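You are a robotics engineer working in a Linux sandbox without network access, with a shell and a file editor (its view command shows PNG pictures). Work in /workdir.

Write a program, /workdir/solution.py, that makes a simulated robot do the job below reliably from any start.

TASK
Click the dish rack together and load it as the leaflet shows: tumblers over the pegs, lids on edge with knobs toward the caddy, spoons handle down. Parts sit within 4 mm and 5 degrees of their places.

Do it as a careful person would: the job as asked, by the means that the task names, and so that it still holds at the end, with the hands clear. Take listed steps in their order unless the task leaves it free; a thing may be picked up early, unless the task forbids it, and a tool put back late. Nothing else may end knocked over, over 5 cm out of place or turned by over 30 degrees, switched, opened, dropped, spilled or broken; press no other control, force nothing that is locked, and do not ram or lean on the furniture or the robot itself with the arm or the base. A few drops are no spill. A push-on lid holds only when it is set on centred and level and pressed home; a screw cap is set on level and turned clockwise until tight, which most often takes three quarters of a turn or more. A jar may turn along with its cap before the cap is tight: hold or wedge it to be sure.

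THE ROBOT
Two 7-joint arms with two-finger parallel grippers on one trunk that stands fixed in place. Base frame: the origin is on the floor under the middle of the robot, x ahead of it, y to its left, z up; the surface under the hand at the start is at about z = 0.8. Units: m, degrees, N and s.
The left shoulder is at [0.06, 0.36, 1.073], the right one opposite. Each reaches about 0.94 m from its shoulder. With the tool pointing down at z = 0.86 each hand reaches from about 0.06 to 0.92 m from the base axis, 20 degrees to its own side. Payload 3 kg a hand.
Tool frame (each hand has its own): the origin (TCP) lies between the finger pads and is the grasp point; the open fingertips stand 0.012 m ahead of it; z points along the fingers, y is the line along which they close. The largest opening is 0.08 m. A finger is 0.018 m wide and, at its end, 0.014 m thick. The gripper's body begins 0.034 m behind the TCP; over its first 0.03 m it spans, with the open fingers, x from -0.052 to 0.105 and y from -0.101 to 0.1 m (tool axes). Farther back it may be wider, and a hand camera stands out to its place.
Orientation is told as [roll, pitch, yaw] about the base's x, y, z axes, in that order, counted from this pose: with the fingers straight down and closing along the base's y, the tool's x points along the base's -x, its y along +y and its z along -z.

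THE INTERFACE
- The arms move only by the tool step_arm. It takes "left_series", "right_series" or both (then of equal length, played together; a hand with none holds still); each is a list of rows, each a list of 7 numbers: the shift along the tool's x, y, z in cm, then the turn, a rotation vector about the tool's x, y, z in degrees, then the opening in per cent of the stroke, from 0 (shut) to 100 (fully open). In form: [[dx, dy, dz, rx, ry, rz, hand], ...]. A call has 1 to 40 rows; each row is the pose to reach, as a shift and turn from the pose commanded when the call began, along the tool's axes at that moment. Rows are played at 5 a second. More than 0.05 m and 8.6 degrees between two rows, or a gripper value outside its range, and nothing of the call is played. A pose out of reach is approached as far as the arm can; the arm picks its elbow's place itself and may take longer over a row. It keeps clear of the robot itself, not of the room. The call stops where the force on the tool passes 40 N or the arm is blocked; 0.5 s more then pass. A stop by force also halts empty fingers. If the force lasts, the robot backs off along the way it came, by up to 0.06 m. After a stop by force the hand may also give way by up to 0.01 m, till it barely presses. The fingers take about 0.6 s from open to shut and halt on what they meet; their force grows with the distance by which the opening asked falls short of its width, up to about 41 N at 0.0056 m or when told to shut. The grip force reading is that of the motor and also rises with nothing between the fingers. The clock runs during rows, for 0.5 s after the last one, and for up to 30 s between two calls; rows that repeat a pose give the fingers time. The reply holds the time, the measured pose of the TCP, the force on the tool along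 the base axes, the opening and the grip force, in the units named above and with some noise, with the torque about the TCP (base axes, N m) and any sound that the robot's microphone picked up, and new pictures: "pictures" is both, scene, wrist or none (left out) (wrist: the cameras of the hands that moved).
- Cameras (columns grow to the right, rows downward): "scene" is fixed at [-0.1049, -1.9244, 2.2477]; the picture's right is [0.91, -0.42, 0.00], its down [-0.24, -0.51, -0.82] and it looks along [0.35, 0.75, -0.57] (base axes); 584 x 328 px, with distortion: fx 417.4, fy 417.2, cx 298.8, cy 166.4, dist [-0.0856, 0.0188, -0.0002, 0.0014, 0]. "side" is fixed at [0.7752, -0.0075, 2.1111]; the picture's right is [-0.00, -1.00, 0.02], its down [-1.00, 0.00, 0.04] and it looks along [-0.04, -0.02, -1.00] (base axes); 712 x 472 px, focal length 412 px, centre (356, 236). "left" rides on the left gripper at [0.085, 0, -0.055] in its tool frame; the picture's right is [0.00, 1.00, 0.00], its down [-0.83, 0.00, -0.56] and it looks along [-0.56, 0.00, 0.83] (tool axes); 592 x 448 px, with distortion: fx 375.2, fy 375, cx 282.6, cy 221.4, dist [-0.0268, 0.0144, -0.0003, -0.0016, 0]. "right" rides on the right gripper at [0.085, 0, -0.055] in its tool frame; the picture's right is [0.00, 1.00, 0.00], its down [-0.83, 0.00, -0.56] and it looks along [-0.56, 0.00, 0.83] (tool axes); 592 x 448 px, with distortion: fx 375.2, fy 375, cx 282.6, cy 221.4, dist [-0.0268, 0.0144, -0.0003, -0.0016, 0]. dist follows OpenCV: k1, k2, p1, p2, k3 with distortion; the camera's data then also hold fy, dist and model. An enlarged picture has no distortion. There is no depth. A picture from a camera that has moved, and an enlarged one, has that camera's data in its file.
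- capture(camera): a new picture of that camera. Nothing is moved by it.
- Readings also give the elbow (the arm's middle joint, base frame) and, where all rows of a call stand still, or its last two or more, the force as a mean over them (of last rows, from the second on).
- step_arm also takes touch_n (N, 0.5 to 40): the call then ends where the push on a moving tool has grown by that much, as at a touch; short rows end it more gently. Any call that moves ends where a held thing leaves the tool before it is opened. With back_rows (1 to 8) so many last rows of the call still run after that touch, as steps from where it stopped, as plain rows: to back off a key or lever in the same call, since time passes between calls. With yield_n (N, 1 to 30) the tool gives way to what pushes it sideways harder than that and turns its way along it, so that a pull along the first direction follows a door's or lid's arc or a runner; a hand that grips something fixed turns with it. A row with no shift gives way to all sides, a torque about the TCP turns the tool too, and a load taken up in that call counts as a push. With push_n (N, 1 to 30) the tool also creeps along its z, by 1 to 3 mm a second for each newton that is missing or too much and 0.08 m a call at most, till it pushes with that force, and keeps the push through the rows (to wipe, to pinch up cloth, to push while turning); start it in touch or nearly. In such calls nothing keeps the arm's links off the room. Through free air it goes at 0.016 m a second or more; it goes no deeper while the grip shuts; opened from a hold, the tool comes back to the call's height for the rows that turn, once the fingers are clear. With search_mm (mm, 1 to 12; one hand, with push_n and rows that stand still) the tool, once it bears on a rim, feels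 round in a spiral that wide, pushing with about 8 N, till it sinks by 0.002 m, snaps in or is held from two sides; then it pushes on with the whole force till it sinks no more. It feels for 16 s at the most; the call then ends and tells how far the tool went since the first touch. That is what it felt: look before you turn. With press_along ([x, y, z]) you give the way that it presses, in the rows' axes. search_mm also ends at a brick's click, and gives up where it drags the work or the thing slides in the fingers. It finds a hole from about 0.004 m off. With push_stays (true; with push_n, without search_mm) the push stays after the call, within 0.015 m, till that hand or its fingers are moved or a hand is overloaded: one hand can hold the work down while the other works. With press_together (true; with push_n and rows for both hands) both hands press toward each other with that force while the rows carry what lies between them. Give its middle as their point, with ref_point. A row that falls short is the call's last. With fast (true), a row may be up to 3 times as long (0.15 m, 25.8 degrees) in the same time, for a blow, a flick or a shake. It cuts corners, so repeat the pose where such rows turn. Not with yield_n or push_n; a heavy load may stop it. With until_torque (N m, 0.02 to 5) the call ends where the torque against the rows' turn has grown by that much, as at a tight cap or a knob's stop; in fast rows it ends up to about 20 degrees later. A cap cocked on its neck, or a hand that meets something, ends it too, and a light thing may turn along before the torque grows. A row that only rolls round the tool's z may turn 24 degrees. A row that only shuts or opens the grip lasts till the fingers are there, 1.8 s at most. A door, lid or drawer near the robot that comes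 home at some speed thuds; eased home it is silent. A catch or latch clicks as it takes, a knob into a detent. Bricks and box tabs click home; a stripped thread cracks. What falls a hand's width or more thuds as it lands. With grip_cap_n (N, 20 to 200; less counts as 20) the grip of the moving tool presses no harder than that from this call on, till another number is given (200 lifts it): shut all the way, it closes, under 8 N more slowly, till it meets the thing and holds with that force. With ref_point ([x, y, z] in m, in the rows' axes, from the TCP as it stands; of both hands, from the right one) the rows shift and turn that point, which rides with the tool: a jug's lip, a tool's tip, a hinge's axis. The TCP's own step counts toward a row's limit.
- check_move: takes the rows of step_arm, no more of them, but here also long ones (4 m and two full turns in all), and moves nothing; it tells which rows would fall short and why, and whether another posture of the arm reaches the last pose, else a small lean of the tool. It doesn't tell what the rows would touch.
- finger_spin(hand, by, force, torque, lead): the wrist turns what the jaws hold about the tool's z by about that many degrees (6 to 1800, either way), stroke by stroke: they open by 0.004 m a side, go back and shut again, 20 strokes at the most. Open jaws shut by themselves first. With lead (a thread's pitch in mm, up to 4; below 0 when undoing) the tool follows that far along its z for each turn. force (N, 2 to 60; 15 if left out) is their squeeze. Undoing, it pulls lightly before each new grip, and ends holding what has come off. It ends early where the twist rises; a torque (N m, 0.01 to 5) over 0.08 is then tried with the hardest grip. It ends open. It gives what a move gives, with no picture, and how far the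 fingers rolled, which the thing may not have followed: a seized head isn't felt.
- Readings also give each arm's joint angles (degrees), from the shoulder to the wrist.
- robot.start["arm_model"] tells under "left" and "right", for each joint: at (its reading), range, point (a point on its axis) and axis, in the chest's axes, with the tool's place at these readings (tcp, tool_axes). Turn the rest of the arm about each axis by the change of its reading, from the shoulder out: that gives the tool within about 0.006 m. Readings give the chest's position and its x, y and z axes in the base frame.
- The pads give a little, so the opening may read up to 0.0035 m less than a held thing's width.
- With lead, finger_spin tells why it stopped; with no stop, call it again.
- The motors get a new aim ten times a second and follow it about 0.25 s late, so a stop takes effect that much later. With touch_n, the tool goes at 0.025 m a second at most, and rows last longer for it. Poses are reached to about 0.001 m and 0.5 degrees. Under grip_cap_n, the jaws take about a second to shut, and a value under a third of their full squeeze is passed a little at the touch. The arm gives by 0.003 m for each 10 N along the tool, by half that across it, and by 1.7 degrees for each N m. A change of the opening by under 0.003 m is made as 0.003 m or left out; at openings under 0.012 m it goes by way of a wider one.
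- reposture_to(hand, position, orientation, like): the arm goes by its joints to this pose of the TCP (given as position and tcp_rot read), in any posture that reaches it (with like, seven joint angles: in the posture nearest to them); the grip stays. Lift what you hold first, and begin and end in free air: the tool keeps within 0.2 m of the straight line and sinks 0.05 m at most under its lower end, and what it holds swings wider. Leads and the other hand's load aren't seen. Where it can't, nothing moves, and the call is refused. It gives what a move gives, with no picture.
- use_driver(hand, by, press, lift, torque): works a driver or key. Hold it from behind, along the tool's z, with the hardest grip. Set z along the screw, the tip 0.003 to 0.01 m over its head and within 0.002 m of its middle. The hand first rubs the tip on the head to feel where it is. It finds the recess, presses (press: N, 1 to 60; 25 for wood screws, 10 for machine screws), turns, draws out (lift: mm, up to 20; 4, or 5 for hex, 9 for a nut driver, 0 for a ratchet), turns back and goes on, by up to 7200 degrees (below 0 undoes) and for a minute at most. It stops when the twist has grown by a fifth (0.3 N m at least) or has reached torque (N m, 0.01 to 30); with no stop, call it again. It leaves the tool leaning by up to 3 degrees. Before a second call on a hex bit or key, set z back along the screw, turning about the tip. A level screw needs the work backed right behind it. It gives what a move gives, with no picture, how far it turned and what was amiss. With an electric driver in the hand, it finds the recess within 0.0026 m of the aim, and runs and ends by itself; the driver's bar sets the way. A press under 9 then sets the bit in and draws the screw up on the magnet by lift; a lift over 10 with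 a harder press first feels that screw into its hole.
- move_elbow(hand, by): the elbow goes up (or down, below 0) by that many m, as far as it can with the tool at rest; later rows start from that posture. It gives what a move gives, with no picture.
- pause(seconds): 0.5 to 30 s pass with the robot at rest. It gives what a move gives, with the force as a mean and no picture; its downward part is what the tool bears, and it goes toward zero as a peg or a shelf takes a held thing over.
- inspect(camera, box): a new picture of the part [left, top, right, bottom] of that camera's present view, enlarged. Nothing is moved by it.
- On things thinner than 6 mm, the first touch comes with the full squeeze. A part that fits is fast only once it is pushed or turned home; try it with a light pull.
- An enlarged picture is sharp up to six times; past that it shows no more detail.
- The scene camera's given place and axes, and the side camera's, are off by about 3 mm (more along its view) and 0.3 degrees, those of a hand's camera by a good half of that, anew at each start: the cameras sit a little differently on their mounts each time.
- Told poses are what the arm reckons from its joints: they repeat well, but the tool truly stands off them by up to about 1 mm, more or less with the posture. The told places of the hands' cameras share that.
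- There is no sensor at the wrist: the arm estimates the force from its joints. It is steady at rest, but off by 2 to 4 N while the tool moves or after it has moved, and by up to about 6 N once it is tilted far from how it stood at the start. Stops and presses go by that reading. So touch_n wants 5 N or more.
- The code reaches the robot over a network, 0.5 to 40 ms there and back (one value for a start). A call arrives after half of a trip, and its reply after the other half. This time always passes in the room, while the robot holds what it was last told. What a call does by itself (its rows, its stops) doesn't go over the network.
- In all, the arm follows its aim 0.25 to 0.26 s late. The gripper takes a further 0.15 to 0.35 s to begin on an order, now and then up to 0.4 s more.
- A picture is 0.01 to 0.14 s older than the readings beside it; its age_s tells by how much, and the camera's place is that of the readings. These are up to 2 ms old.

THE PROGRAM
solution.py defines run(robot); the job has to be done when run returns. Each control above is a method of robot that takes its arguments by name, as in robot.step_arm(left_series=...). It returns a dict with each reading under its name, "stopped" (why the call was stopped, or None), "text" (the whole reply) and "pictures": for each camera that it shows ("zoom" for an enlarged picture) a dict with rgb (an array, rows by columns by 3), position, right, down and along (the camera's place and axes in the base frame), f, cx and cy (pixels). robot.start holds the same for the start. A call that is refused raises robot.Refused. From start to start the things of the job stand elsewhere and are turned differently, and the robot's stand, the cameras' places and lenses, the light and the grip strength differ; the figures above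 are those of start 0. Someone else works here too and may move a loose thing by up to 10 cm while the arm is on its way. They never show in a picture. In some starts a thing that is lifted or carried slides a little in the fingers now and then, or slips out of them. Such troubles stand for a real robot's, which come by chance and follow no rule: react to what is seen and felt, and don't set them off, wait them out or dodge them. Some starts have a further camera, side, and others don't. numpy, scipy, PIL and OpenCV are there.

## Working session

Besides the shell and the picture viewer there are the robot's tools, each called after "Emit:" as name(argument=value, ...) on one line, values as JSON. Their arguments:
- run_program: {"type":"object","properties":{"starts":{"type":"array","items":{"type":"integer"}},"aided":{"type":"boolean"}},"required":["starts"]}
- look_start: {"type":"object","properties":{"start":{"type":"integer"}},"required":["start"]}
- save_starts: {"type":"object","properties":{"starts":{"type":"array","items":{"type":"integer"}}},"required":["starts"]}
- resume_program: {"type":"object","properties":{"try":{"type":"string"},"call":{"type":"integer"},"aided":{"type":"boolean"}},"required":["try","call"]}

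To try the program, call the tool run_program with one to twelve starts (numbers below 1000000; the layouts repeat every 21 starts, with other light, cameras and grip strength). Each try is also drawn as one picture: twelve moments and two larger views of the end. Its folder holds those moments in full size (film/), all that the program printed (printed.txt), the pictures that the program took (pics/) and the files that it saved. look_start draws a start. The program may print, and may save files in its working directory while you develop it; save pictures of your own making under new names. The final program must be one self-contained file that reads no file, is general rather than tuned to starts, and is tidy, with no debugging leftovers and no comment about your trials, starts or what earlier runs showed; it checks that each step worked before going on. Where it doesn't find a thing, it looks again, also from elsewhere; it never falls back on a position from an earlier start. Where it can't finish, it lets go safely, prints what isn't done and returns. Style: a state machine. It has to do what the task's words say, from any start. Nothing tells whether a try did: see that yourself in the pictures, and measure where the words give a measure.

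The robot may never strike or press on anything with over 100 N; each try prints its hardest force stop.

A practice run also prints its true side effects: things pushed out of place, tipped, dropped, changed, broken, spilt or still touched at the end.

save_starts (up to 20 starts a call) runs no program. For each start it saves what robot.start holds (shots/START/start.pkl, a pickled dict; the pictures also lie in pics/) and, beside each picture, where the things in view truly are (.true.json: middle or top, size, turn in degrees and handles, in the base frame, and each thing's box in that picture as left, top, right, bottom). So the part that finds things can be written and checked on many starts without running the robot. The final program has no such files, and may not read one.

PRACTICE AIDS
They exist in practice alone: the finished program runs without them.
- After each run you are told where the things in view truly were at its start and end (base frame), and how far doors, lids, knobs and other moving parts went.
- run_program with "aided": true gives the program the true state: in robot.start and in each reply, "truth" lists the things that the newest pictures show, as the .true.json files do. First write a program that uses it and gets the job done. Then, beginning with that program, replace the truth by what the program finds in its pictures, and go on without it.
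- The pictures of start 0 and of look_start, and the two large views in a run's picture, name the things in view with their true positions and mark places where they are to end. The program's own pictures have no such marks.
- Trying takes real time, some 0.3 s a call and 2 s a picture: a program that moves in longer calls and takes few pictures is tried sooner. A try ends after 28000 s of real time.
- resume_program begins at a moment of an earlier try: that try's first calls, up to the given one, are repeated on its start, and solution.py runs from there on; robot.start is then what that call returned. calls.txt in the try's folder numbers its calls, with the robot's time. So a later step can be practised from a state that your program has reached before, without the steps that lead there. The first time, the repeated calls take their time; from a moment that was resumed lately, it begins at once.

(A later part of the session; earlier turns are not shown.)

```bash
cd /workdir && cat src/10_shapes.py src/20_vision.py
```

```text
# ---------------------------------------------------------------- shapes: unions of convex pieces

def block(x, y, z, bevel=0.0):
    """Corners of a box from its ranges in mm; a single number stands for the range from minus to plus it."""
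    spans = np.array([(-s, s) if np.isscalar(s) else s for s in (x, y, z)], float)
    cuts = [np.eye(3)[k] == 0 for k in range(3)] if bevel else [np.zeros(3)]
    return np.vstack([list(itertools.product(*(spans + np.outer(cut, (bevel, -bevel))))) for cut in cuts]) / 1000


def lathe(profile, x=0.0, y=0.0, sides=32):
    """A convex turned piece from (radius, height) pairs in mm."""
    a = np.arange(sides) * 2 * math.pi / sides
    return np.vstack([np.c_[x + r * np.cos(a), y + r * np.sin(a), np.full(sides, z)] for r, z in profile]) / 1000


def hollow(profile, wall, sides=12):
    """A turned cup, open at the first of its (radius, height) pairs, as its bottom and the staves of its wall."""
    rings = lathe([(r - inset, z) for r, z in profile[:2] for inset in (0, wall)], sides=sides).reshape(4, sides, 3)
    return [lathe(profile[1:], sides=sides)] + [rings[:, [k - 1, k]].reshape(-1, 3) for k in range(sides)]


def slabs(profile, half):
    """An upright plate from (half width, height) pairs in mm, as a stack of convex slabs."""
    return [np.array([(s * w, t * half, z) for w, z in pair for s in (-1, 1) for t in (-1, 1)]) / 1000
            for pair in zip(profile, profile[1:]) if pair[1][1] > pair[0][1]]


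def wire(path, radius):
    """A round wire along a path in mm, as a chain of rods."""
    path = np.array(path, float)
    a = np.arange(12)[:, None] * math.pi / 6
    along = unit(np.gradient(path, axis=0))
    u = unit(np.cross(along, (0, 1, 0)))
    rings = [p + radius * (np.cos(a) * s + np.sin(a) * np.cross(t, s)) for p, t, s in zip(path, along, u)]
    return [np.vstack(pair) / 1000 for pair in zip(rings, rings[1:])]


class Solid:
    """A body to keep clear of; skin holds points all over its surface."""

    def __init__(self, pieces, grain=0.012):
        self.pieces = pieces
        hulls = [ConvexHull(piece) for piece in pieces]
        planes = [np.unique(hull.equations.round(4), axis=0) for hull in hulls]
        self.starts = np.cumsum([0] + [len(p) for p in planes[:-1]])
        self.planes = np.vstack(planes).T.astype(np.float32)
        self.corners = np.vstack(pieces)
        self.low, self.high = self.corners.min(0), self.corners.max(0)
        self.middle = (self.low + self.high) / 2
        shares = np.array([(a, b, 24 - a - b) for a in range(25) for b in range(25 - a)]) / 24
        skin = np.vstack([(shares @ hull.points[hull.simplices]).reshape(-1, 3) for hull in hulls])
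        skin = skin[np.argsort(-norm(skin - self.middle, axis=1))]
        self.skin = skin[np.unique(np.floor(skin / grain), axis=0, return_index=True)[1]]

    def distance(self, points, within):
        """A lower bound of the points' distances, tight where it is less than within."""
        out = np.maximum(self.low - points, points - self.high).max(-1)
        near = out < within
        sides = points[near].astype(np.float32) @ self.planes[:3] + self.planes[3]
        out[near] = np.maximum.reduceat(sides, self.starts, axis=1).min(1)
        return out

    def hides(self, eye, points):
        """Which points lie behind the body, seen from the eye."""
        here = eye.astype(np.float32) @ self.planes[:3] + self.planes[3]
        rise = points.astype(np.float32) @ self.planes[:3] + self.planes[3] - here + 1e-9
        crossing = -here / rise
        enter = np.maximum.reduceat(np.where(rise < 0, crossing, 0), self.starts, axis=1)
        leave = np.minimum.reduceat(np.where(rise > 0, crossing, 1), self.starts, axis=1)
        return (np.maximum(enter, 0) < np.minimum(leave, 0.995)).any(1)


# ---------------------------------------------------------------- pictures

GLOBE = unit([p for p in itertools.product(range(-2, 3), repeat=3) if any(p)])
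LYING_SLACK = (0.01, 0.01, 0.0005, 0.3, 0.3, 8)
FALLEN_SLACK = (0.01, 0.01, 0.01, 10, 10, 10)
ASLANT_SLACK = (0.004, 0.004, 0.003, 3, 3, 3)
VIEW_SLACK = (0.0004, 0.0004, 0.0004, 0.06, 0.06, 0.06)
OTHER_ARM_SLACK = (0.0015, 0.0015, 0.001, 0.2, 0.2, 0.2)


class View:
    """A picture of a hand camera, with the balls of the robot that may stand in it."""

    def __init__(self, picture, arm, balls):
        self.rgb = np.ascontiguousarray(picture["rgb"])
        self.height, self.width = self.rgb.shape[:2]
        self.focal = np.array([picture["f"], picture.get("fy", picture["f"])], float)
        self.centre = np.array([picture["cx"], picture["cy"]], float) - 0.5
        self.dist = np.array(picture.get("dist", np.zeros(5)), float)
        self.told = np.eye(4)
        axes = np.column_stack([picture[k] for k in ("right", "down", "along")])
        self.told[:3, :3] = Rotation.from_matrix(axes).as_matrix()
        self.told[:3, 3] = picture["position"]
        self.arm = arm
        self.robot_depth = np.full((self.height, self.width), np.inf, np.float32)
        centres, radii = self.local(balls[0]), balls[1] + 0.003
        for k in np.argsort(-centres[:, 2]):
            if centres[k, 2] > 0:
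                self.fill(self.robot_depth, centres[k] + radii[k] * GLOBE, centres[k, 2])

    @property
    def T(self):
        return self.told @ self.arm.mount

    def local(self, points):
        return carry(inv(self.T), points)

    def pixels(self, local):
        depth = np.maximum(local[..., 2], 0.005)
        x, y = local[..., 0] / depth, local[..., 1] / depth
        k1, k2, p1, p2, k3 = self.dist
        r = np.minimum(x * x + y * y, 1.5)
        near = r < 1.5
        bent = np.stack([x * k + near * (2 * p1 * x * y + p2 * (r + 2 * x * x)),
                         y * k + near * (p1 * (r + 2 * y * y) + 2 * p2 * x * y)], -1)
        return bent * self.focal + self.centre

    def project(self, points):
        return self.pixels(self.local(points))

    def fill(self, image, local, value):
        corners = cv2.convexHull(np.round(np.clip(self.pixels(local), -2e4, 2e4) * 8).astype(np.int32))
        cv2.fillConvexPoly(image, corners, float(value), shift=3)

    def lookup(self, image, uv):
        u, v = np.moveaxis(np.round(np.clip(uv, 0, (self.width - 1, self.height - 1))).astype(int), -1, 0)
        return image[v, u]

    def sees(self, points, things=()):
        """Which points are in the picture and hidden neither by the robot nor by these things."""
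        local = self.local(points)
        uv = self.pixels(local)
        seen = (local[..., 2] > 0.02) & (uv > 3).all(-1) & (uv < (self.width - 4, self.height - 4)).all(-1)
        seen &= self.lookup(self.robot_depth, uv) > local[..., 2]
        for thing in things:
            seen[seen] = ~thing.hides(self.T[:3, 3], points[seen])
        return seen

    def layer(self, mix):
        """The picture, smoothed a little, as a mix of its colours or, with no mix, in colour."""
        rgb = cv2.GaussianBlur(self.rgb.astype(np.float32) / 255, (0, 0), 0.7)
        return rgb if mix is None else rgb @ np.array(mix, np.float32)

    def tones(self):
        """Lightness, blueness and redness of each pixel against the bare table, as log ratios."""
        log = np.log(cv2.GaussianBlur(self.rgb.astype(np.float32), (0, 0), 1.0) + 6)
        return log @ np.array([(1 / 3, -1, 1), (1 / 3, 0, -1), (1 / 3, 1, 0)], np.float32) - self.arm.table_tone


def sample(image, uv):
    uv = uv.astype(np.float32)
    return cv2.remap(image, uv[..., 0], uv[..., 1], cv2.INTER_LINEAR, borderMode=cv2.BORDER_REPLICATE)


def outline(view, pieces, T, others, spacing=3.0):
    """Visible points on the outer contour of the pieces: their place on the thing and their normal in the picture."""
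    points, normals = [np.zeros((0, 3))], [np.zeros((0, 2))]
    covered = np.zeros((view.height, view.width), np.uint8)
    eye = inv(view.T) @ T
    for piece in pieces:
        local = carry(eye, piece)
        uv = view.pixels(local)
        if local[:, 2].min() < 0.01 or (uv.max(0) < 0).any() or (uv.min(0) > (view.width, view.height)).any():
            continue
        view.fill(covered, local, 1)
        a = cv2.convexHull(uv.astype(np.float32), returnPoints=False).ravel()
        b = np.roll(a, -1)
        edges = uv[b] - uv[a]
        lengths = norm(edges, axis=1) + 1e-9
        ends = np.cumsum(lengths)
        marks = np.arange(spacing / 2, min(ends[-1], 2e4), spacing)
        k = np.searchsorted(ends, marks)
        share = (1 - (ends[k] - marks) / lengths[k])[:, None]
        za, zb = local[a[k], 2:], local[b[k], 2:]
        share = share * za / (share * za + (1 - share) * zb)
        points.append(piece[a[k]] * (1 - share) + piece[b[k]] * share)
        normal = np.c_[edges[k, 1], -edges[k, 0]] / lengths[k, None]
        normals.append(normal * np.sign(((uv[a[k]] - uv.mean(0)) * normal).sum(1))[:, None])
    points, normals = np.vstack(points), np.vstack(normals)
    beside = view.pixels(carry(eye, points)) + 2.0 * normals
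    outer = np.flatnonzero(view.lookup(covered, beside) == 0)
    outer = outer[np.unique(np.floor(beside[outer] / (0.8 * spacing)) @ (1, 1e5), return_index=True)[1]]
    outer = outer[view.sees(carry(T, points[outer]), others)]
    return points[outer], normals[outer]


def edge_offsets(image, uv, normals, reach):
    """How far along each normal the picture's edge lies, and how strong it is."""
    steps = np.arange(-reach - 1.5, reach + 1.6, 0.5)
    tangents = normals[:, ::-1] * (1, -1)
    line = uv[:, None] + steps[None, :, None] * normals[:, None]
    profile = sum(sample(image, line + side * tangents[:, None]) for side in (-1.3, 0, 1.3)) / 3
    fall = profile[:, :-4] - profile[:, 4:]
    fall = norm(fall, axis=-1) / 1.4 if fall.ndim == 3 else fall
    steps = steps[2:-2]
    peak = (fall[:, 1:-1] >= fall[:, :-2]) & (fall[:, 1:-1] > fall[:, 2:])
    k = 1 + np.argmax(peak * fall[:, 1:-1] * np.exp(-0.5 * (steps[1:-1] / reach) ** 2), axis=1)
    rows = np.arange(len(k))
    before, here, after = fall[rows, k - 1], fall[rows, k], fall[rows, k + 1]
    offset = steps[k] + np.clip(0.25 * (after - before) / np.maximum(2 * here - before - after, 1e-6), -0.5, 0.5)
    return offset, np.maximum(here, 0) * peak[rows, k - 1]


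@dataclass
class Guess:
    """Things that, as one body, may be off by slack (m and degrees) along and about the axes of a frame."""
    things: list
    slack: tuple
    frame: np.ndarray = None

    def __post_init__(self):
        if self.frame is None:
            self.frame = pose(*self.things[0].middle)

    def move(self, step):
        return self.frame @ twist(step) @ inv(self.frame)


@dataclass
class Match:
    """The move that fits and the share of the contour that the pictures bear out.

    Weakest is that share among the stretches of contour that fix the least certain level direction.
    """
    move: np.ndarray
    support: float = 0.0
    weakest: float = 0.0

    @property
    def proof(self):
        return min(self.support, self.weakest + 0.15)


def fit(views, guesses, others=(), exact=None, reach=0.006):
    """Find how the guessed things must move for their marks to lie on the edges in the pictures.

    Every view but the exact one may be a little off as a whole, the more so if it is the other arm's.
    """
    movers = guesses + [Guess([], (0,) * 6 if view is exact else VIEW_SLACK if exact is None or view.arm is exact.arm
                              else OTHER_ARM_SLACK, guesses[0].frame) for view in views]
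    others = [other for other in others if all(other not in guess.things for guess in guesses)]
    sigma = np.concatenate([np.r_[mover.slack[:3], np.radians(mover.slack[3:])] for mover in movers]) + 1e-7
    offset = np.zeros((len(movers), 6))
    layer = functools.cache(View.layer)
    for reach in reach / 2 ** np.arange(round(math.log2(reach / 0.0004))):
        moves = [np.array([mover.move(now + step) for step in 1e-5 * np.eye(7, 6, -1)])
                 for mover, now in zip(movers, offset)]
        parts = [(g, thing.T, Thing(thing.kind, moves[g][0] @ thing.T))
                 for g, guess in enumerate(guesses) for thing in guess.things]
        rows, facts, swelling = [], [], []
        for (g, guessed, thing), (v, view) in itertools.product(parts, enumerate(views, len(guesses))):
            screens = others + thing.screens + [other for _, _, other in parts if other is not thing]
            T = moves[v][0] @ thing.T
            for pieces, stuff in thing.kind.marks:
                points, normals = outline(view, pieces, T, screens)
                if len(points) < 6:
                    continue
                local = view.local(carry(T, points))
                uv, zoom = view.pixels(local), view.focal[0] / np.median(local[:, 2])
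                span = float(np.clip(reach * zoom, 2.5, 20))
                miss, strength = edge_offsets(layer(view, stuff.edge), uv, normals, span)
                row = np.zeros((len(miss), len(movers), 6))
                for k, nudged in ((g, moves[v][0] @ moves[g][1:] @ guessed), (v, moves[v][1:] @ thing.T)):
                    row[:, k] = ((view.project(carry(nudged, points)) - uv) * normals).sum(2).T * 1e5
                rows.append(row.reshape(len(miss), -1))
                facts.append(np.broadcast_arrays(miss, np.clip(strength / 0.04 - 0.3, 0, 1), span / 3.5, g))
                swelling.append(0.2 + 0.0002 * zoom)
        if not rows:
            return [Match(np.eye(4)) for _ in guesses]
        miss, weight, scale, owner = np.hstack(facts)
        J = np.c_[np.vstack(rows), np.repeat(np.eye(len(rows)), [len(row) for row in rows], 0)]
        stiffness = np.r_[sigma, swelling] ** -2
        pull = stiffness * np.r_[offset.ravel(), np.zeros(len(rows))]
        step = np.zeros(J.shape[1])
        for _ in range(8):
            w = 0.1 * weight / (scale ** 2 + (miss - J @ step) ** 2)
            step = np.linalg.solve(J.T * w @ J + np.diag(stiffness), J.T * w @ miss - pull)
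        offset = offset + step[:offset.size].reshape(-1, 6)
    borne = weight * (np.abs(miss - J @ step) < 1.4 * scale)
    matches = []
    for g, guess in enumerate(guesses):
        level = unit(J[owner == g, 6 * g:6 * g + 3]) @ guess.frame[:2, :3].T
        shares = eigvalsh(level.T * borne[owner == g] @ level, level.T @ level + np.eye(2))
        matches.append(Match(guess.move(offset[g]), borne[owner == g].sum() / max(len(level), 1), shares[0]))
    return matches


def settle(views, thing, others, slack, exact=None):
    """Fit a thing that stands level or, if that is borne out clearly better, lies aslant as on the mat's edge."""
    match, = fit(views, [Guess([thing], slack)], others, exact)
    if match.support < 0.8:
        aslant, = fit(views, [Guess([thing], ASLANT_SLACK)], others, exact)
        match = aslant if aslant.support > match.support + 0.1 else match
    return match


# ---------------------------------------------------------------- the table seen from above
< truncated lines 303-305 >
...t above."""

    def __init__(self, grain, low=(0.36, -0.92), high=(1.2, 0.66)):
        self.grain, self.low = grain, np.array(low)
        self.xy = np.stack(np.meshgrid(*(np.arange(a, b, grain) for a, b in zip(low, high)), indexing="ij"), -1)

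    def locate(self, view, height):
        """The pixels of the grid's points at a height, and which of them the view sees steeply enough."""
        points = np.dstack([self.xy, np.full(self.xy.shape[:2], TABLE + height)])
        seen = view.T[2, 3] - TABLE > 0.6 * norm(points - view.T[:3, 3], axis=-1)
        uv = np.zeros(self.xy.shape, np.float32)
        uv[seen] = view.project(points[seen])
        seen[seen] = view.sees(points[seen])
        return uv, seen

    def redraw(self, view, image):
        uv, seen = self.locate(view, 0.0)
        return sample(image, uv), seen


def grain_matches(plan, first, second):
    """Places where a patch of the table's grain lies in two redrawn pictures."""
    (a, seen_a), (b, seen_b) = first, second
    both = cv2.erode((seen_a & seen_b).astype(np.uint8), np.ones((37, 37)), borderValue=0)
    pairs = []
    for i, j in np.argwhere(both[::28, ::28]) * 28:
        score = cv2.matchTemplate(b[i - 18:i + 19, j - 18:j + 19], a[i - 11:i + 12, j - 11:j + 12],
                                  cv2.TM_CCOEFF_NORMED)
        u, v = np.unravel_index(score.argmax(), score.shape)
        if score[u, v] > 0.75 and 0 < u < 14 and 0 < v < 14:
            peak = score[u - 1:u + 2, v - 1:v + 2]
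            slope = np.array([peak[2, 1] - peak[0, 1], peak[1, 2] - peak[1, 0]]) / 2
            skew = (peak[0, 2] + peak[2, 0] - peak[0, 0] - peak[2, 2]) / 4
            bend = np.array([[2 * peak[1, 1] - peak[0, 1] - peak[2, 1], skew],
                             [skew, 2 * peak[1, 1] - peak[1, 0] - peak[1, 2]]])
            if np.linalg.eigvalsh(bend)[0] > 0.04:
                pairs.append((plan.xy[i, j], plan.xy[i, j] + plan.grain * (np.linalg.solve(bend, slope) + (u - 7, v - 7))))
    return np.array(pairs).reshape(-1, 2, 2)


def calibrate(views, arms):
    """Correct the cameras' mounts so that all pictures agree on where the table's grain lies."""
    plan = Plan(0.0012)
    drawn = [plan.redraw(view, view.layer(BLACK.edge)) for view in views]
    unknowns = 6 * (len(arms) + len(views))
    rows, misses = [np.zeros((0, unknowns))], [np.zeros(0)]
    for a, b in itertools.combinations(range(len(views)), 2):
        pairs = grain_matches(plan, drawn[a], drawn[b])
        J = np.zeros((len(pairs), 2, unknowns))
        for k, spots, sign in ((a, pairs[:, 0], 1), (b, pairs[:, 1], -1)):
            rays = views[k].local(np.c_[spots, np.full(len(spots), TABLE)])
            for n, step in enumerate(1e-5 * np.eye(6)):
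                T = views[k].T @ twist(step)
                along = rays @ T[:3, :3].T
                moved = T[:2, 3] + along[:, :2] * (TABLE - T[2, 3]) / along[:, 2:]
                for first in (arms.index(views[k].arm), len(arms) + k):
                    J[:, :, 6 * first + n] += sign * (moved - spots) * 1e5
        rows.append(J.reshape(-1, unknowns))
        misses.append((pairs[:, 1] - pairs[:, 0]).ravel())
    J, miss = np.vstack(rows), np.concatenate(misses)
    sigma = np.r_[np.tile(np.repeat([0.0018, 0.003], 3), len(arms)), np.tile(np.repeat([0.0003, 0.0004], 3), len(views))]
    fix = np.zeros(unknowns)
    for scale in np.geomspace(0.003, 0.0003, 10):
        w = 0.3 * scale ** 2 / (scale ** 2 + (miss - J @ fix) ** 2) ** 2
        fix = np.linalg.solve(J.T * w @ J + np.diag(sigma ** -2), J.T * w @ miss)
    for k, arm in enumerate(arms):
        arm.mount = arm.mount @ twist(fix[6 * k:6 * k + 6])


def balance(views, arms):
    """Take each camera's colour of the bare table, which is the commonest warm tone on it."""
    plan = Plan(0.008, (0.44, -0.65), (0.95, 0.48))
    for arm in arms:
        drawn = [plan.redraw(view, view.tones()) for view in views if view.arm is arm]
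        tones = np.vstack([tone[seen] for tone, seen in drawn])
        warm = np.abs(tones[:, 1] - np.percentile(tones[:, 1], 22)) < 0.12
        arm.table_tone = arm.table_tone + np.median(tones[warm], 0)


# ---------------------------------------------------------------- finding things

LEVEL = 0.008


@functools.cache
def probes(kind, rest):
    """For each coloured mark of a thing in one of its rests: points just inside it and points beside it."""
    rng, found = np.random.default_rng(0), []
    for pieces, stuff in rest.marks or kind.marks:
        if stuff.ranges:
            solid = Solid([carry(rest.T, piece) for piece in pieces], 1.0)
            points = rng.uniform(solid.low - (0.012, 0.012, 0), solid.high + (0.012, 0.012, 0), (12000, 3))
            gap = solid.distance(points, 0.02)
            inside, outside = (gap < -0.001) & (gap > -0.008), (gap > 0.005) & (gap < 0.011)
            found.append((stuff, points[inside][:100], points[outside][:100]))
    return found


class Scan:
    """Pictures of a part of the table, searched for things by the stuff that they are made of."""

    def __init__(self, views, known=(), low=(0.38, -0.79), high=(1.12, 0.57)):
        self.views, self.known = views, []
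        self.plan = Plan(0.005, np.subtract(low, 0.3), np.add(high, 0.3))
        self.tones = [view.tones() for view in views]
        self.levels = {}
        for thing in known:
            self.explain(thing)

    def explain(self, thing):
        """Blank the pixels that a known thing accounts for."""
        self.known.append(thing)
        for (view, tones), (pieces, stuff) in itertools.product(zip(self.views, self.tones), thing.kind.marks):
            covered = np.zeros(tones.shape[:2], np.uint8)
            for piece in pieces:
                local = view.local(carry(thing.T, piece))
                if local[:, 2].min() > 0.01:
                    view.fill(covered, local, 1)
            covered = cv2.dilate(covered, np.ones((5, 5))) > 0
            if stuff.ranges:
                covered[covered] = stuff.likeness(tones[covered]) > 0.2
            tones[covered] = -99

    def share(self, stuff, level):
        """How much the points at one height look like the stuff: on average, and in the view that shows it least."""
        if level not in self.levels:
            drawn = [self.plan.locate(view, level * LEVEL) for view in self.views]
            self.levels[level] = [(np.flatnonzero(seen), uv[seen]) for uv, seen in drawn]
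        shape = self.plan.xy.shape[:2]
        total, count, least = np.zeros((3, shape[0] * shape[1]), np.float32) + np.float32([[0], [0.4], [1]])
        for view, tones, (cells, uv) in zip(self.views, self.tones, self.levels[level]):
            like = stuff.likeness(view.lookup(tones, uv))
            total[cells] += like
            count[cells] += 1
            least[cells] = np.minimum(least[cells], like)
        least[count < 1] = 0.3
        return (total / count).reshape(shape), least.reshape(shape)

    def candidates(self, kind, rest):
        """Scores and poses at which the colours fit a thing in one of its rests; the best come first."""
        share = functools.cache(self.share)
        rows, columns = np.subtract(self.plan.xy.shape[:2], 120)
        best, turns = np.zeros((2, rows, columns), np.float32)
        for yaw in rest.yaws:
            score = np.ones((rows, columns), np.float32)
            for stuff, *sides in probes(kind, rest):
                inside, outside = sums = np.zeros((2, rows, columns), np.float32)
                for side, points in enumerate(sides):
                    cells = np.round(carry(pose(z=0.002, rz=yaw), points) / (self.plan.grain, self.plan.grain, LEVEL))
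                    for i, j, level in np.clip(cells, -60, 60).astype(int) + (60, 60, 0):
                        sums[side] += share(stuff, level)[side][i:i + rows, j:j + columns]
                    sums[side] /= len(points)
                score *= inside * np.maximum(1 - outside, 0) ** 0.25
            turns[score > best] = yaw
            best = np.maximum(best, score)
        best **= 1 / len(probes(kind, rest))
        peaks = np.argwhere((best == cv2.dilate(best, np.ones((7, 7)))) & (best > 0.25))
        return [(best[i, j], pose(*self.plan.xy[i + 60, j + 60], TABLE, rz=turns[i, j]) @ rest.T)
                for i, j in peaks[np.argsort(-best[tuple(peaks.T)])]]

    def tumbled(self, kind, rest, spot):
        """Poses of any turn and height, about a spot, at which the colours fit a thing; the best come first."""
        rng = np.random.default_rng(len(self.known))
        origin, grain = np.r_[self.plan.low, TABLE], np.array([self.plan.grain, self.plan.grain, LEVEL])
        marks = [(np.stack([self.share(stuff, level) for level in range(26)], -1), sides)
                 for stuff, *sides in probes(kind, rest)]
        corners = carry(rest.T, kind.solid.corners[ConvexHull(kind.solid.corners).vertices])

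        def score(T):
            T[:, 2, 3] += np.maximum(TABLE - carry(T, corners)[..., 2].min(1), 0)
            total = np.ones(len(T))
            for volumes, sides in marks:
                inside, outside = (map_coordinates(volume, ((carry(T, points) - origin) / grain).T, order=1).mean(0)
                                   for volume, points in zip(volumes, sides))
                total *= inside * np.maximum(1 - outside, 0) ** 0.25
            return total ** (1 / len(marks)) - (T[:, 2, 3] - TABLE) - 0.3 * norm(T[:, :2, 3] - spot, axis=1)

        volumes, (inside, _) = marks[0]
        x, y = np.split(self.plan.xy, 2, axis=2)
        on_table = (x > TABLE_FRONT) & (y < TABLE_LEFT) & (y > TABLE_RIGHT)
        weight = volumes[0] ** 4 * np.exp(-norm(self.plan.xy - spot, axis=2, keepdims=True) / 0.1) * on_table + 1e-12
        cells = np.unravel_index(rng.choice(weight.size, 30000, p=weight.ravel() / weight.sum()), weight.shape)
        T = twist(np.c_[origin + np.transpose(cells) * grain, Rotation.random(30000, rng).as_rotvec()])
        T = T @ twist(np.c_[-rng.choice(inside, len(T)), np.zeros((len(T), 3))])
        T = T[np.argsort(-score(T))[:150]]
        for size in np.geomspace(1, 0.08, 16):
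            steps = rng.normal(0, size * np.repeat([0.012, 0.2], 3), (30, len(T), 6))
            tries = np.concatenate([[T], T @ twist(steps.reshape(-1, 6)).reshape(30, -1, 4, 4)])
            scores = score(tries.reshape(-1, 4, 4)).reshape(31, -1)
            T = tries[scores.argmax(0), np.arange(len(T))]
        return T[np.argsort(-scores.max(0))] @ rest.T

    def find_fallen(self, kind, fall, spot):
        """Add a thing that lies anyhow, and tell whether there is one; the best fits are also tried flipped over."""
        middle, looks = pose(*kind.solid.middle), replace(kind, marks=fall.marks or kind.marks)
        flips = [middle @ pose(rx=rx, ry=ry) @ inv(middle) for rx, ry in ((0, 0), (180, 0), (0, 180))]
        poses = [T for _, T in self.candidates(kind, fall)] if fall.yaws else self.tumbled(kind, fall, spot)
        for count in (24, 12, 6, 3):
            fitted = [(0, Thing(kind, pose(*spot, TABLE)))]
            for T in kind.distinct(poses)[:count]:
                for reach in (0.02, 0.01):
                    match, = fit(self.views, [Guess([Thing(looks, T)], FALLEN_SLACK)], self.known, reach=reach)
                    T = match.move @ T
                thing = Thing(kind, T)
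                fitted.append((match.proof * (self.free(thing) and thing.foot[2] > TABLE - 0.008), thing))
            fitted.sort(key=lambda pair: -pair[0])
            poses = [thing.T @ flip for _, thing in fitted for flip in flips]
        if fitted[0][0] > fall.proof:
            self.explain(fitted[0][1])
        return fitted[0][0] > fall.proof

    def confirm(self, things):
        """Add those of the things that the pictures still show where they were."""
        for thing in things:
            match = settle(self.views, thing, [*self.known, *things], LYING_SLACK)
            thing.T = match.move @ thing.T
            if match.support > max(thing.kind.proof, 0.65) and self.free(thing):
                self.explain(thing)

    def floor(self, T):
        """The height of the mat if the pose lies over it."""
        spots = [carry(inv(thing.T), T[:3, 3]) * (1, 1, 0) for thing in self.known if thing.kind is MAT]
        return 0.004 if any(MAT.solid.distance(spot[None], 0.01)[0] < 0.0001 for spot in spots) else 0.0

    def free(self, thing):
        return not any(thing.doubles(other) for other in self.known)

    def find(self, kind, count):
        """Add up to count further things of a kind whose colours and contours the pictures bear out."""
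        if not count:
            return
        holders = [] if kind.steady else [thing.T for thing in self.known if thing.kind is HOLDER]
        candidates = [(score, Thing(kind, raised(T, self.floor(T))))
                      for rest in kind.rests for score, T in self.candidates(kind, rest)
                      if all(apart(T, holder)[0] < 0.2 for holder in holders)]
        candidates = (pair for pair in sorted(candidates, key=lambda pair: -pair[0]) if self.free(pair[1]))
        fitted = []
        for score, thing in itertools.islice(candidates, count + 5 * len(kind.rests)):
            for _ in range(3):
                match, = fit(self.views, [Guess([thing], LYING_SLACK)], self.known, reach=0.016)
                before, thing.T = thing.T, match.move @ thing.T
                if np.less(apart(before, thing.T), (0.008, 3)).all():
                    break
            if 0.3 < match.support < 0.8:
                match = settle(self.views, thing, self.known, LYING_SLACK)
                thing.T = match.move @ thing.T
            if match.proof > kind.proof:
                fitted.append((match.support + 1.5 * score, thing))
        for _, thing in sorted(fitted, key=lambda pair: -pair[0]):
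            if count and self.free(thing):
                self.explain(thing)
                count -= 1

    def patch(self, stuff, zone=True):
        """The points of the largest patch of a stuff on the table, if it is at least as large as a hand."""
        _, labels, stats, _ = cv2.connectedComponentsWithStats(np.uint8((self.share(stuff, 0)[0] > 0.45) & zone))
        areas = np.r_[0.02, stats[1:, cv2.CC_STAT_AREA] * self.plan.grain ** 2]
        return self.plan.xy[(labels == areas.argmax()) & (labels > 0)]

    def find_furnishings(self):
        """The mat, as the rectangle round the blue patch, and the leaflet, by the left end of its lower edge."""
        blue = self.patch(BLUE)
        pale = self.patch(STEEL, (self.plan.xy[..., 0] > 0.93) & (np.abs(self.plan.xy[..., 1] + 0.4) < 0.42))
        if len(blue) and len(pale):
            middle, _, turn = cv2.minAreaRect(blue.astype(np.float32))
            self.explain(Thing(MAT, pose(*middle, TABLE, rz=wrap(turn, 90))))
            front = np.percentile(pale[:, 0], 2)
            self.explain(Thing(STAND, pose(front, pale[pale[:, 0] < front + 0.05, 1].max(), TABLE)))
```

```bash
cd /workdir && cat dev/wrap.py dev/drop.py dev/e28.py dev/seg.sh dev/rec.py dev/sub.py mk.sh; ls dev
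```

```text
# ================= development wrapper (not part of the final program)
import os as _os, pickle as _pickle, time as _time, zlib as _zlib, traceback as _tb
RESUME = THINGS = EXP = None
_os.makedirs('rec', exist_ok=True)
_log = open('log.txt', 'w')
def LOG(*a): _log.write(' '.join(str(x) for x in a) + '\n'); _log.flush()
def R1(v, k=1000): return '[' + ' '.join('%.1f' % (x * k) for x in v) + ']'
KINDS = {k.name: k for k in list(globals().values()) if isinstance(k, Kind)}
KINDS['mat with the leaflet behind it'] = MAT
class Spy:
    def __init__(s, robot): s._r = robot; s.start = robot.start; s.Refused = robot.Refused; s.n = 0; s.truth = []; s.t = 0
    def __getattr__(s, name):
        def f(**kw):
            try: l = getattr(s._r, name)(**kw)
            except s.Refused as e:
                LOG('  REFUSED', name, str(e)[:300]); raise
            s.n += 1; s.t = l.get('time_s', s.t)
            if 'truth' in l and l.get('pictures'): s.truth = l['truth']
            h = kw.get('hand') or ('left' if 'left_series' in kw else 'right' if 'right_series' in kw else None)
            if h:
                extra = [x[:200] for x in l['text'].split('\n') if not x.startswith(('left_', 'right_', 'chest', 'time_s', 'pictures', 'left joints', 'right joints', 'stops so far', 'truth'))]
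                LOG(f"  #{s.n} t={l['time_s']} {h[0]} {name[:4]} p={l[h+'_position']} r={l[h+'_tcp_rot']} F={l[h+'_force']} w={l[h+'_grip_width']}", *extra)
                if any('heard' in x and 'snap' not in x for x in extra): print(f'  #{s.n}', *[x[:40] for x in extra])
            return l
        return f
_look = Arm.look
def look(self):
    v = _look(self); v.n = self.cell.robot.n; v.truth = self.cell.robot.truth; v.tool = self.T; return v
Arm.look = look
def pack(v):
    d = dict(v.__dict__); d['arm'] = v.arm.side; d['tone'] = v.arm.table_tone; d['mount'] = v.arm.mount
    d['robot_depth'] = _zlib.compress(v.robot_depth.astype(np.float16).tobytes()); d['rgb'] = cv2.imencode('.png', v.rgb)[1]; return d
_fit, _seen, TAG = fit, set(), ['']
def fit(views, guesses, others=(), exact=None, **kw):
    out = _fit(views, guesses, others, exact, **kw)
    if TAG[0] != 'survey':
        if views[0].n not in _seen:
            _seen.add(views[0].n)
            _pickle.dump(dict(views=[pack(v) for v in views], guesses=[([(t.kind.name, t.T) for t in g.things], g.slack, g.frame) for g in guesses],
                              others=[(t.kind.name, t.T) for t in others if all(t not in g.things for g in guesses)], exact=exact is not None),
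                         open(f'rec/{views[0].n:04d}_{TAG[0]}_{guesses[0].things[0].kind.name.split()[-1]}.pkl', 'wb'))
        txt = []
        for g, m in zip(guesses, out):
            d = untwist(inv(g.frame) @ m.move @ g.frame); txt.append(f'{g.things[0].kind.name} {R1(d[:3])} {R1(d[3:], 57.3)} s={m.support:.2f} n={int(100*m.weakest)}')
        LOG(f'    fit@{views[0].n}', TAG[0], ' | '.join(txt))
    return out
_Scan = Scan
class Scan(_Scan):
    def __init__(s, views, *a, **k):
        _pickle.dump(dict(views=[pack(v) for v in views], guesses=[], others=[(t.kind.name, t.T) for t in a[0]], exact=False), open(f'rec/{views[0].n:04d}_survey.pkl', 'wb'))
        _Scan.__init__(s, views, *a, **k)
class DevJob(Job):
    def note(s, *a): print(*a); LOG(*a)
    def save(s):
        c = s.cell
        _pickle.dump(dict(things=[(t.kind.name, t.T) for t in c.things], seats=[c.things.index(x.thing) if x.thing else None for x in s.seats],
                          arms=[(a.mount, a.table_tone, a.opening) for a in c.arms], start={k: v for k, v in s.start0.items() if k != 'pictures'}),
                     open(f'rec/state{c.robot.n:04d}.pkl', 'wb'))
for _name in [n for n, f in vars(Job).items() if callable(f) and n in 'survey choose approach grasp carry hand_over set_down align insert release check recover put_aside inspect finish'.split()]:
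    def _wrap(name):
        def state(s):
            TAG[0] = name; LOG('STATE', name, s.seat.name if s.seat else '')
            if name == 'choose': s.save()
            t = _time.time()
            seat = s.seat
            try: nxt = getattr(Job, name)(s)
            except Trouble as e: LOG('TROUBLE', e); print(f'#{s.cell.robot.n}', s.seat.name if s.seat else '', end=' '); raise
            if name == 'survey': s.note('survey', s.surveys, 'missing', [k.name for k in SEARCH_ORDER if sum(t.kind is k for t in s.cell.things) < sum(x.kind is k for x in s.seats)]); LOG(*[f'{t.kind.name}{R1(t.middle)}{heading(t.T):.0f}' for t in s.cell.things])
            if name == 'choose' and s.move and nxt == s.approach:
                m = s.move; s.head = f"#{s.cell.robot.n} {s.seat.name}{' HAND' if m.onward else ' PARK' if s.parks else ''} {m.arm.side[0]}{[g is m.grip for g in [*m.thing.kind.grips, *m.thing.kind.spares]].index(True)}/{m.cost:.0f}{' scoop%.0f' % apart(m.take.grip.T, m.grip.T)[1] if m.take.heave.any() else ''}"; (s.note if m.thing.fallen else LOG)(s.head, R1(m.thing.middle), R1(m.end[:3, 3]))
            if name == 'check':
                th = s.move.thing
                if seat.carrier and not s.parks:
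                    d = carry(inv(seat.carrier.thing.T), th.middle) - carry(seat.offset, th.kind.solid.middle)
                    (LOG if seat.thing else s.note)(s.head, R1(d), '%.1f' % seat.miss(th)[1], '' if seat.thing else 'REJECTED')
                else: LOG(s.head, R1(th.middle[:2]), '%.0f' % heading(th.T))
            if name == 'insert' and nxt == s.align: s.note(f'#{s.cell.robot.n} jam', seat.name)
            return nxt
        state.__name__ = name
        return state
    setattr(DevJob, _name, _wrap(_name))
def run(robot):
    spy = Spy(robot); t0 = _time.time(); cv2.setNumThreads(1)
    try:
        import ctypes
            for name in ('openblas_set_num_threads', 'openblas_set_num_threads64_', 'scipy_openblas_set_num_threads', 'scipy_openblas_set_num_threads64_'):
                if hasattr(ctypes.CDLL(lib), name): getattr(ctypes.CDLL(lib), name)(1); LOG('one thread', lib, _os.environ.get('OMP_NUM_THREADS'))
    except Exception as e: LOG('threads', e)
    if RESUME:
        d = _pickle.load(open(RESUME, 'rb')); spy.start = d['start']; spy.n = int(RESUME[-8:-4])
    job = DevJob(spy); job.start0 = spy.start
    if RESUME:
        c = job.cell; c.reading = robot.start; c.things = [Thing(KINDS[k], T) for k, T in d['things']]
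        for x, k in zip(job.seats, d['seats']): x.thing = None if k is None else c.things[k]
        if not job.find(STAND): c.things.append(Thing(STAND, job.find(MAT)[0].T @ pose(0.29, 0.34)))
        for a, v in zip(c.arms, d['arms']): a.mount, a.table_tone, a.opening = v
        job.surveys = 1; first = job.survey
        def once(): del job.survey; return job.choose
        job.survey = once
    if THINGS:
        rack = [(x, x.thing) for x in job.seats if x.thing]; hold = job.find(HOLDER)
        c.things = [Thing(KINDS[k], T) for k, T in _pickle.load(open(THINGS, 'rb'))]
        for x, old in rack: x.thing = min(job.find(old.kind), key=lambda t: norm(t.middle - old.middle))
    (EXP or DevJob.run)(job)
    print('calls', spy.n, 'sim', spy.t, 'real %.0f' % (_time.time() - t0))

# ---- practice only: let go of things in mid carry
DROPS = lambda rng: []      # seat names
STOP_AFTER = STOP_SEAT = None           # end the run after so many surveys
_carry, _survey, _choose = DevJob.carry, DevJob.survey, DevJob.choose
def carry_(s):
    if not hasattr(s, 'rng'):
        s.rng = np.random.default_rng(int(abs(s.start0['left_position'][0] * 1e4 + s.start0['right_position'][1] * 1e7)) + SEED)
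        s.drops = list(DROPS(s.rng))
    if s.seat.name in s.drops and not s.in_doubt:
        s.drops.remove(s.seat.name)
        arm = s.move.arm; route = arm.route(s.move.leave.q_loaded, [])
        legs = np.array([norm(b - a) ** 0.5 for a, b in zip([arm.q] + route, route)])
        at = s.rng.uniform(0.05, 0.85) * legs.sum(); k = int(np.searchsorted(np.cumsum(legs), at)); share = 1 - (np.cumsum(legs)[k] - at) / legs[k]
        for q in route[:k]:
            T = arm.chain.forward(q)[0][0]; s.cell.call('reposture_to', hand=arm.side, position=T[:3, 3].tolist(), orientation=roll_pitch_yaw(T), like=q.tolist())
        n = max(int(np.abs(route[k] - arm.q).max() / 8), 6); u = (1 - np.cos(np.pi * np.arange(1, n + 1) / n)) / 2
        Ts = arm.chain.forward(arm.q + u[:, None] * (route[k] - arm.q))[0]; T0 = arm.chain.forward(arm.q)[0][0]; rows = []
        for T, x in zip(Ts, u):
            d = untwist(inv(T0) @ T); rows.append([*(100 * d[:3]), *np.degrees(d[3:]), 0 if x < share else min(100, 1250 * (s.move.grip.width + 0.008))])
        rows = np.array(rows + rows[-1:] * 3).tolist()
        s.note('DROP', s.seat.name, f'leg {k + 1}/{len(route)} share {share:.2f}', R1(Ts[np.searchsorted(u, share)][:3, 3]))
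        s.cell.call('step_arm', **{arm.side + '_series': rows}, fast=True, pictures='none')
        arm.nudge((0, 0, 0.05)); arm.load = None
        raise Trouble('dropped on purpose')
    return _carry(s)
carry_.__name__ = 'carry'; DevJob.carry = carry_
def choose_(s):
    if STOP_AFTER and s.surveys >= STOP_AFTER or s.seat and s.seat.name == STOP_SEAT: s.save(); return None
    return _choose(s)
choose_.__name__ = 'choose'; DevJob.choose = choose_
def survey_(s):
    nxt = _survey(s)
    return s.choose if STOP_AFTER and s.surveys >= STOP_AFTER else nxt
survey_.__name__ = 'survey'; DevJob.survey = survey_
SEED = 0
SKIP = lambda job: ()
DevJob.seat = property(lambda s: next((x for x in s.seats if not x.thing and not (s.surveys and x.name in SKIP(s))), None))
DROPS = lambda rng: [f'lid {rng.integers(1, 5)}', 'caddy', f'spoon {rng.integers(1, 3)}']
SKIP = lambda job: [f'tumbler {k}' for k in range(1, 7)]
STOP_AFTER = 8; STOP_SEAT = 'spoon 3'; SEED = 5
# seg.sh RUN a b
awk -v a="$2" -v b="$3" 'match($0,/#[0-9]+ /){n=substr($0,RSTART+1,RLENGTH-2)+0} n>=a && n<=b {print}' runs/$1/log.txt | cut -c1-${4:-200} | grep -v '^mat\['
exec(open('/workdir/dev/fake.py').read())
import zlib,os
KINDS={k.name:k for k in list(globals().values()) if isinstance(k,Kind)}
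KINDS['mat with the leaflet behind it'] = MAT
class A: pass
def loadrec(path):
    d=pickle.load(open(path,'rb')); arms={}; views=[]
    for p in d['views']:
        v=View.__new__(View); v.__dict__.update(p)
        a=arms.setdefault(p['arm'],A()); a.side=p['arm']; a.mount=p['mount']; a.table_tone=p['tone']; v.arm=a
        v.rgb=cv2.imdecode(p['rgb'],1); v.robot_depth=np.frombuffer(zlib.decompress(p['robot_depth']),np.float16).reshape(v.height,v.width).astype(np.float32); views.append(v)
    guesses=[Guess([Thing(KINDS[k],T) for k,T in th],sl,fr) for th,sl,fr in d['guesses']]
    return views,guesses,[Thing(KINDS[k],T) for k,T in d['others']],views[0] if d['exact'] else None
def R1(v,k=1000): return '['+' '.join('%.1f'%(x*k) for x in v)+']'
def show(paths,out='v/rec.png',cols=2,scale=0.6,refit=True):
    ims=[]
    for path in paths:
        views,gs,others,exact=loadrec(path); ms=fit(views,gs,others,exact)
        ths=[Thing(t.kind,(m.move if refit else np.eye(4))@t.T) for g,m in zip(gs,ms) for t in g.things]
        for v in views:
            im=overlay(v,[(t.kind,t.T,others+[o for o in ths if o is not t]) for t in ths])[...,::-1].copy()
            cv2.putText(im,os.path.basename(path)[:-4]+' '+v.arm.side+' '+' '.join('%.2f'%m.support for m in ms),(8,30),0,1,(0,255,255),2); ims.append(cv2.resize(im,None,fx=scale,fy=scale,interpolation=cv2.INTER_AREA))
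    while len(ims)%cols: ims.append(ims[0]*0)
    cv2.imwrite(out,np.vstack([np.hstack(ims[i:i+cols]) for i in range(0,len(ims),cols)]))
if __name__=='__main__' and sys.argv[0].endswith('rec.py'):
    run_,cols,scale,*ns=sys.argv[1:]
    show([glob.glob(f'/workdir/runs/{run_}_*/rec/{int(n):04d}_*')[0] for n in ns],cols=int(cols),scale=float(scale))
def sub(path, a, b):
    s=open(path).read(); assert s.count(a)==1, (path,s.count(a),a); open(path,'w').write(s.replace(a,b))
def between(path, a, b, new):
    s=open(path).read(); i=s.index(a); j=s.index(b,i); open(path,'w').write(s[:i]+new+s[j:])
H,S,P,V,K,A,J=['/workdir/src/'+x for x in ('00_head.py','10_shapes.py','15_parts.py','20_vision.py','30_kin.py','40_arm.py','50_job.py')]
#!/bin/bash
cat src/*.py "$@" > solution.py
all9.sh
all_find.py
base_lib.py
crop.py
drop.py
drops.py
e1.py
e10.py
e11.py
e12.py
e13.py
e14.py
e2.py
e20.py
e21.py
e22.py
e23.py
e24.py
e25.py
e26.py
e27.py
e28.py
e3.py
e4.py
e5.py
e6.py
e7.py
e8.py
e9.py
exp.py
fake.py
keep.py
land.py
lids.py
offl.py
par.sh
plan_fall.py
rec.py
refind.py
resurvey.py
seg.sh
shape.py
sim.py
simbase.py
simroute.py
spy.py
sub.py
sup.py
svw.py
t1.py
t10.py
t11.py
t12.py
t13.py
t14.py
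t15.py
t16.py
t17.py
t18.py
t19.py
t2.py
t3.py
t4.py
t5.py
t6.py
t7.py
t8.py
t9.py
tcrop.py
tdiag.py
top.py
tum.py
tumb.py
weak.py
why.py
wrap.py
xlib.py
```

```bash
cd /workdir && cat runs/039_start16/printed.txt | cut -c1-200; bash dev/seg.sh 039_start16 325 342 260
```

```text
survey 1 missing []
#143 basket grasp: the basket has left the hand
survey 2 missing []
DROP lid 3 leg 2/5 share 0.47 [652.4 -464.3 914.4]
carry: the small lid has left the hand
survey 3 missing []
#339 lid 3 align: the small lid has left the hand
survey 4 missing ['small lid']
survey 5 missing ['small lid']
survey 6 missing ['small lid']
#489 jam lid 3
#492 lid 3 align: the small lid isn't seen where it should be
survey 7 missing ['small lid']
survey 8 missing ['small lid']
Not done: tumbler 1, tumbler 2, tumbler 3, tumbler 4, tumbler 5, tumbler 6, lid 3, lid 4, caddy, spoon 1, spoon 2, spoon 3, spoon 4, spoon 5
calls 589 sim 1033.8 real 1550
  #325 t=514.3 l repo p=[0.3727, 0.4992, 1.2487] r=[0.1, -10.1, 23.7] F=[-0.1, -0.2, -1.4] w=0.0802
  #326 t=516.3 r repo p=[0.8089, -0.3069, 1.3855] r=[22.0, -47.4, -46.9] F=[-1.5, 1.3, -1.6] w=0.0802
  #327 t=518.7 r repo p=[0.6816, -0.5824, 0.9336] r=[0.0, -25.9, -89.9] F=[-0.4, 0.5, 0.2] w=0.0802
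    fit@328 approach small lid [1.0 0.6 -0.3] [-0.1 -0.1 -0.0] s=0.85 n=76
  #329 t=520.7 r step p=[0.681, -0.5847, 0.8676] r=[0.0, -25.9, -89.9] F=[-0.1, 0.7, 1.4] w=0.046
    fit@330 approach small lid [-0.1 -0.4 -0.1] [0.3 0.1 -0.2] s=0.84 n=77
  #331 t=522.7 r step p=[0.6824, -0.5832, 0.8322] r=[0.0, -25.9, -90.4] F=[-1.7, 1.1, 1.7] w=0.046
STATE grasp lid 3
  #332 t=524.5 r step p=[0.6824, -0.5832, 0.8321] r=[0.0, -25.9, -90.5] F=[-1.7, 1.1, 1.3] w=0.0255
  #333 t=525.2 r step p=[0.6824, -0.5837, 0.8418] r=[-0.1, -25.9, -90.4] F=[-2.4, 0.5, -1.2] w=0.0255
  #334 t=526.3 r step p=[0.6822, -0.5833, 0.9034] r=[0.0, -25.9, -90.5] F=[-1.2, -0.2, -1.0] w=0.0255
STATE carry lid 3
  #335 t=528.5 r repo p=[0.7018, -0.4703, 0.9542] r=[-0.1, -7.7, -95.5] F=[-1.6, -1.1, 0.0] w=0.0255
  #336 t=530.8 r repo p=[0.655, -0.499, 0.9762] r=[-8.4, 33.9, -110.9] F=[0.9, -2.9, -0.5] w=0.0255
  #337 t=531.9 r repo p=[0.7404, -0.2454, 1.1384] r=[-0.3, 44.0, -95.4] F=[-0.1, -1.6, -0.2] w=0.0255
  #338 t=533.0 r repo p=[0.7601, -0.1317, 1.0972] r=[-0.5, 62.6, -90.1] F=[0.8, -4.3, 1.3] w=0.0258
STATE align lid 3
  #339 t=533.9 l repo p=[0.3728, 0.4982, 1.2482] r=[0.0, -10.0, 24.2] F=[-0.8, 0.1, -1.2] w=0.0802 stopped (right hand): the held thing left the tool; the commanded pose is now the measured one
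TROUBLE the small lid has left the hand
STATE recover lid 3
  #340 t=535.0 r step p=[0.7601, -0.1317, 1.0974] r=[-0.5, 62.6, -90.1] F=[0.9, -4.0, 1.3] w=0.0464
  #341 t=536.7 r step p=[0.7601, -0.22, 1.1442] r=[-0.6, 62.6, -90.2] F=[0.8, -2.5, 1.2] w=0.0464
STATE choose lid 3
STATE survey lid 3
  #342 t=539.5 r repo p=[0.3207, -0.5794, 1.2489] r=[0.0, -10.0, -39.9] F=[-1.3, -1.9, -0.2] w=0.0464
```

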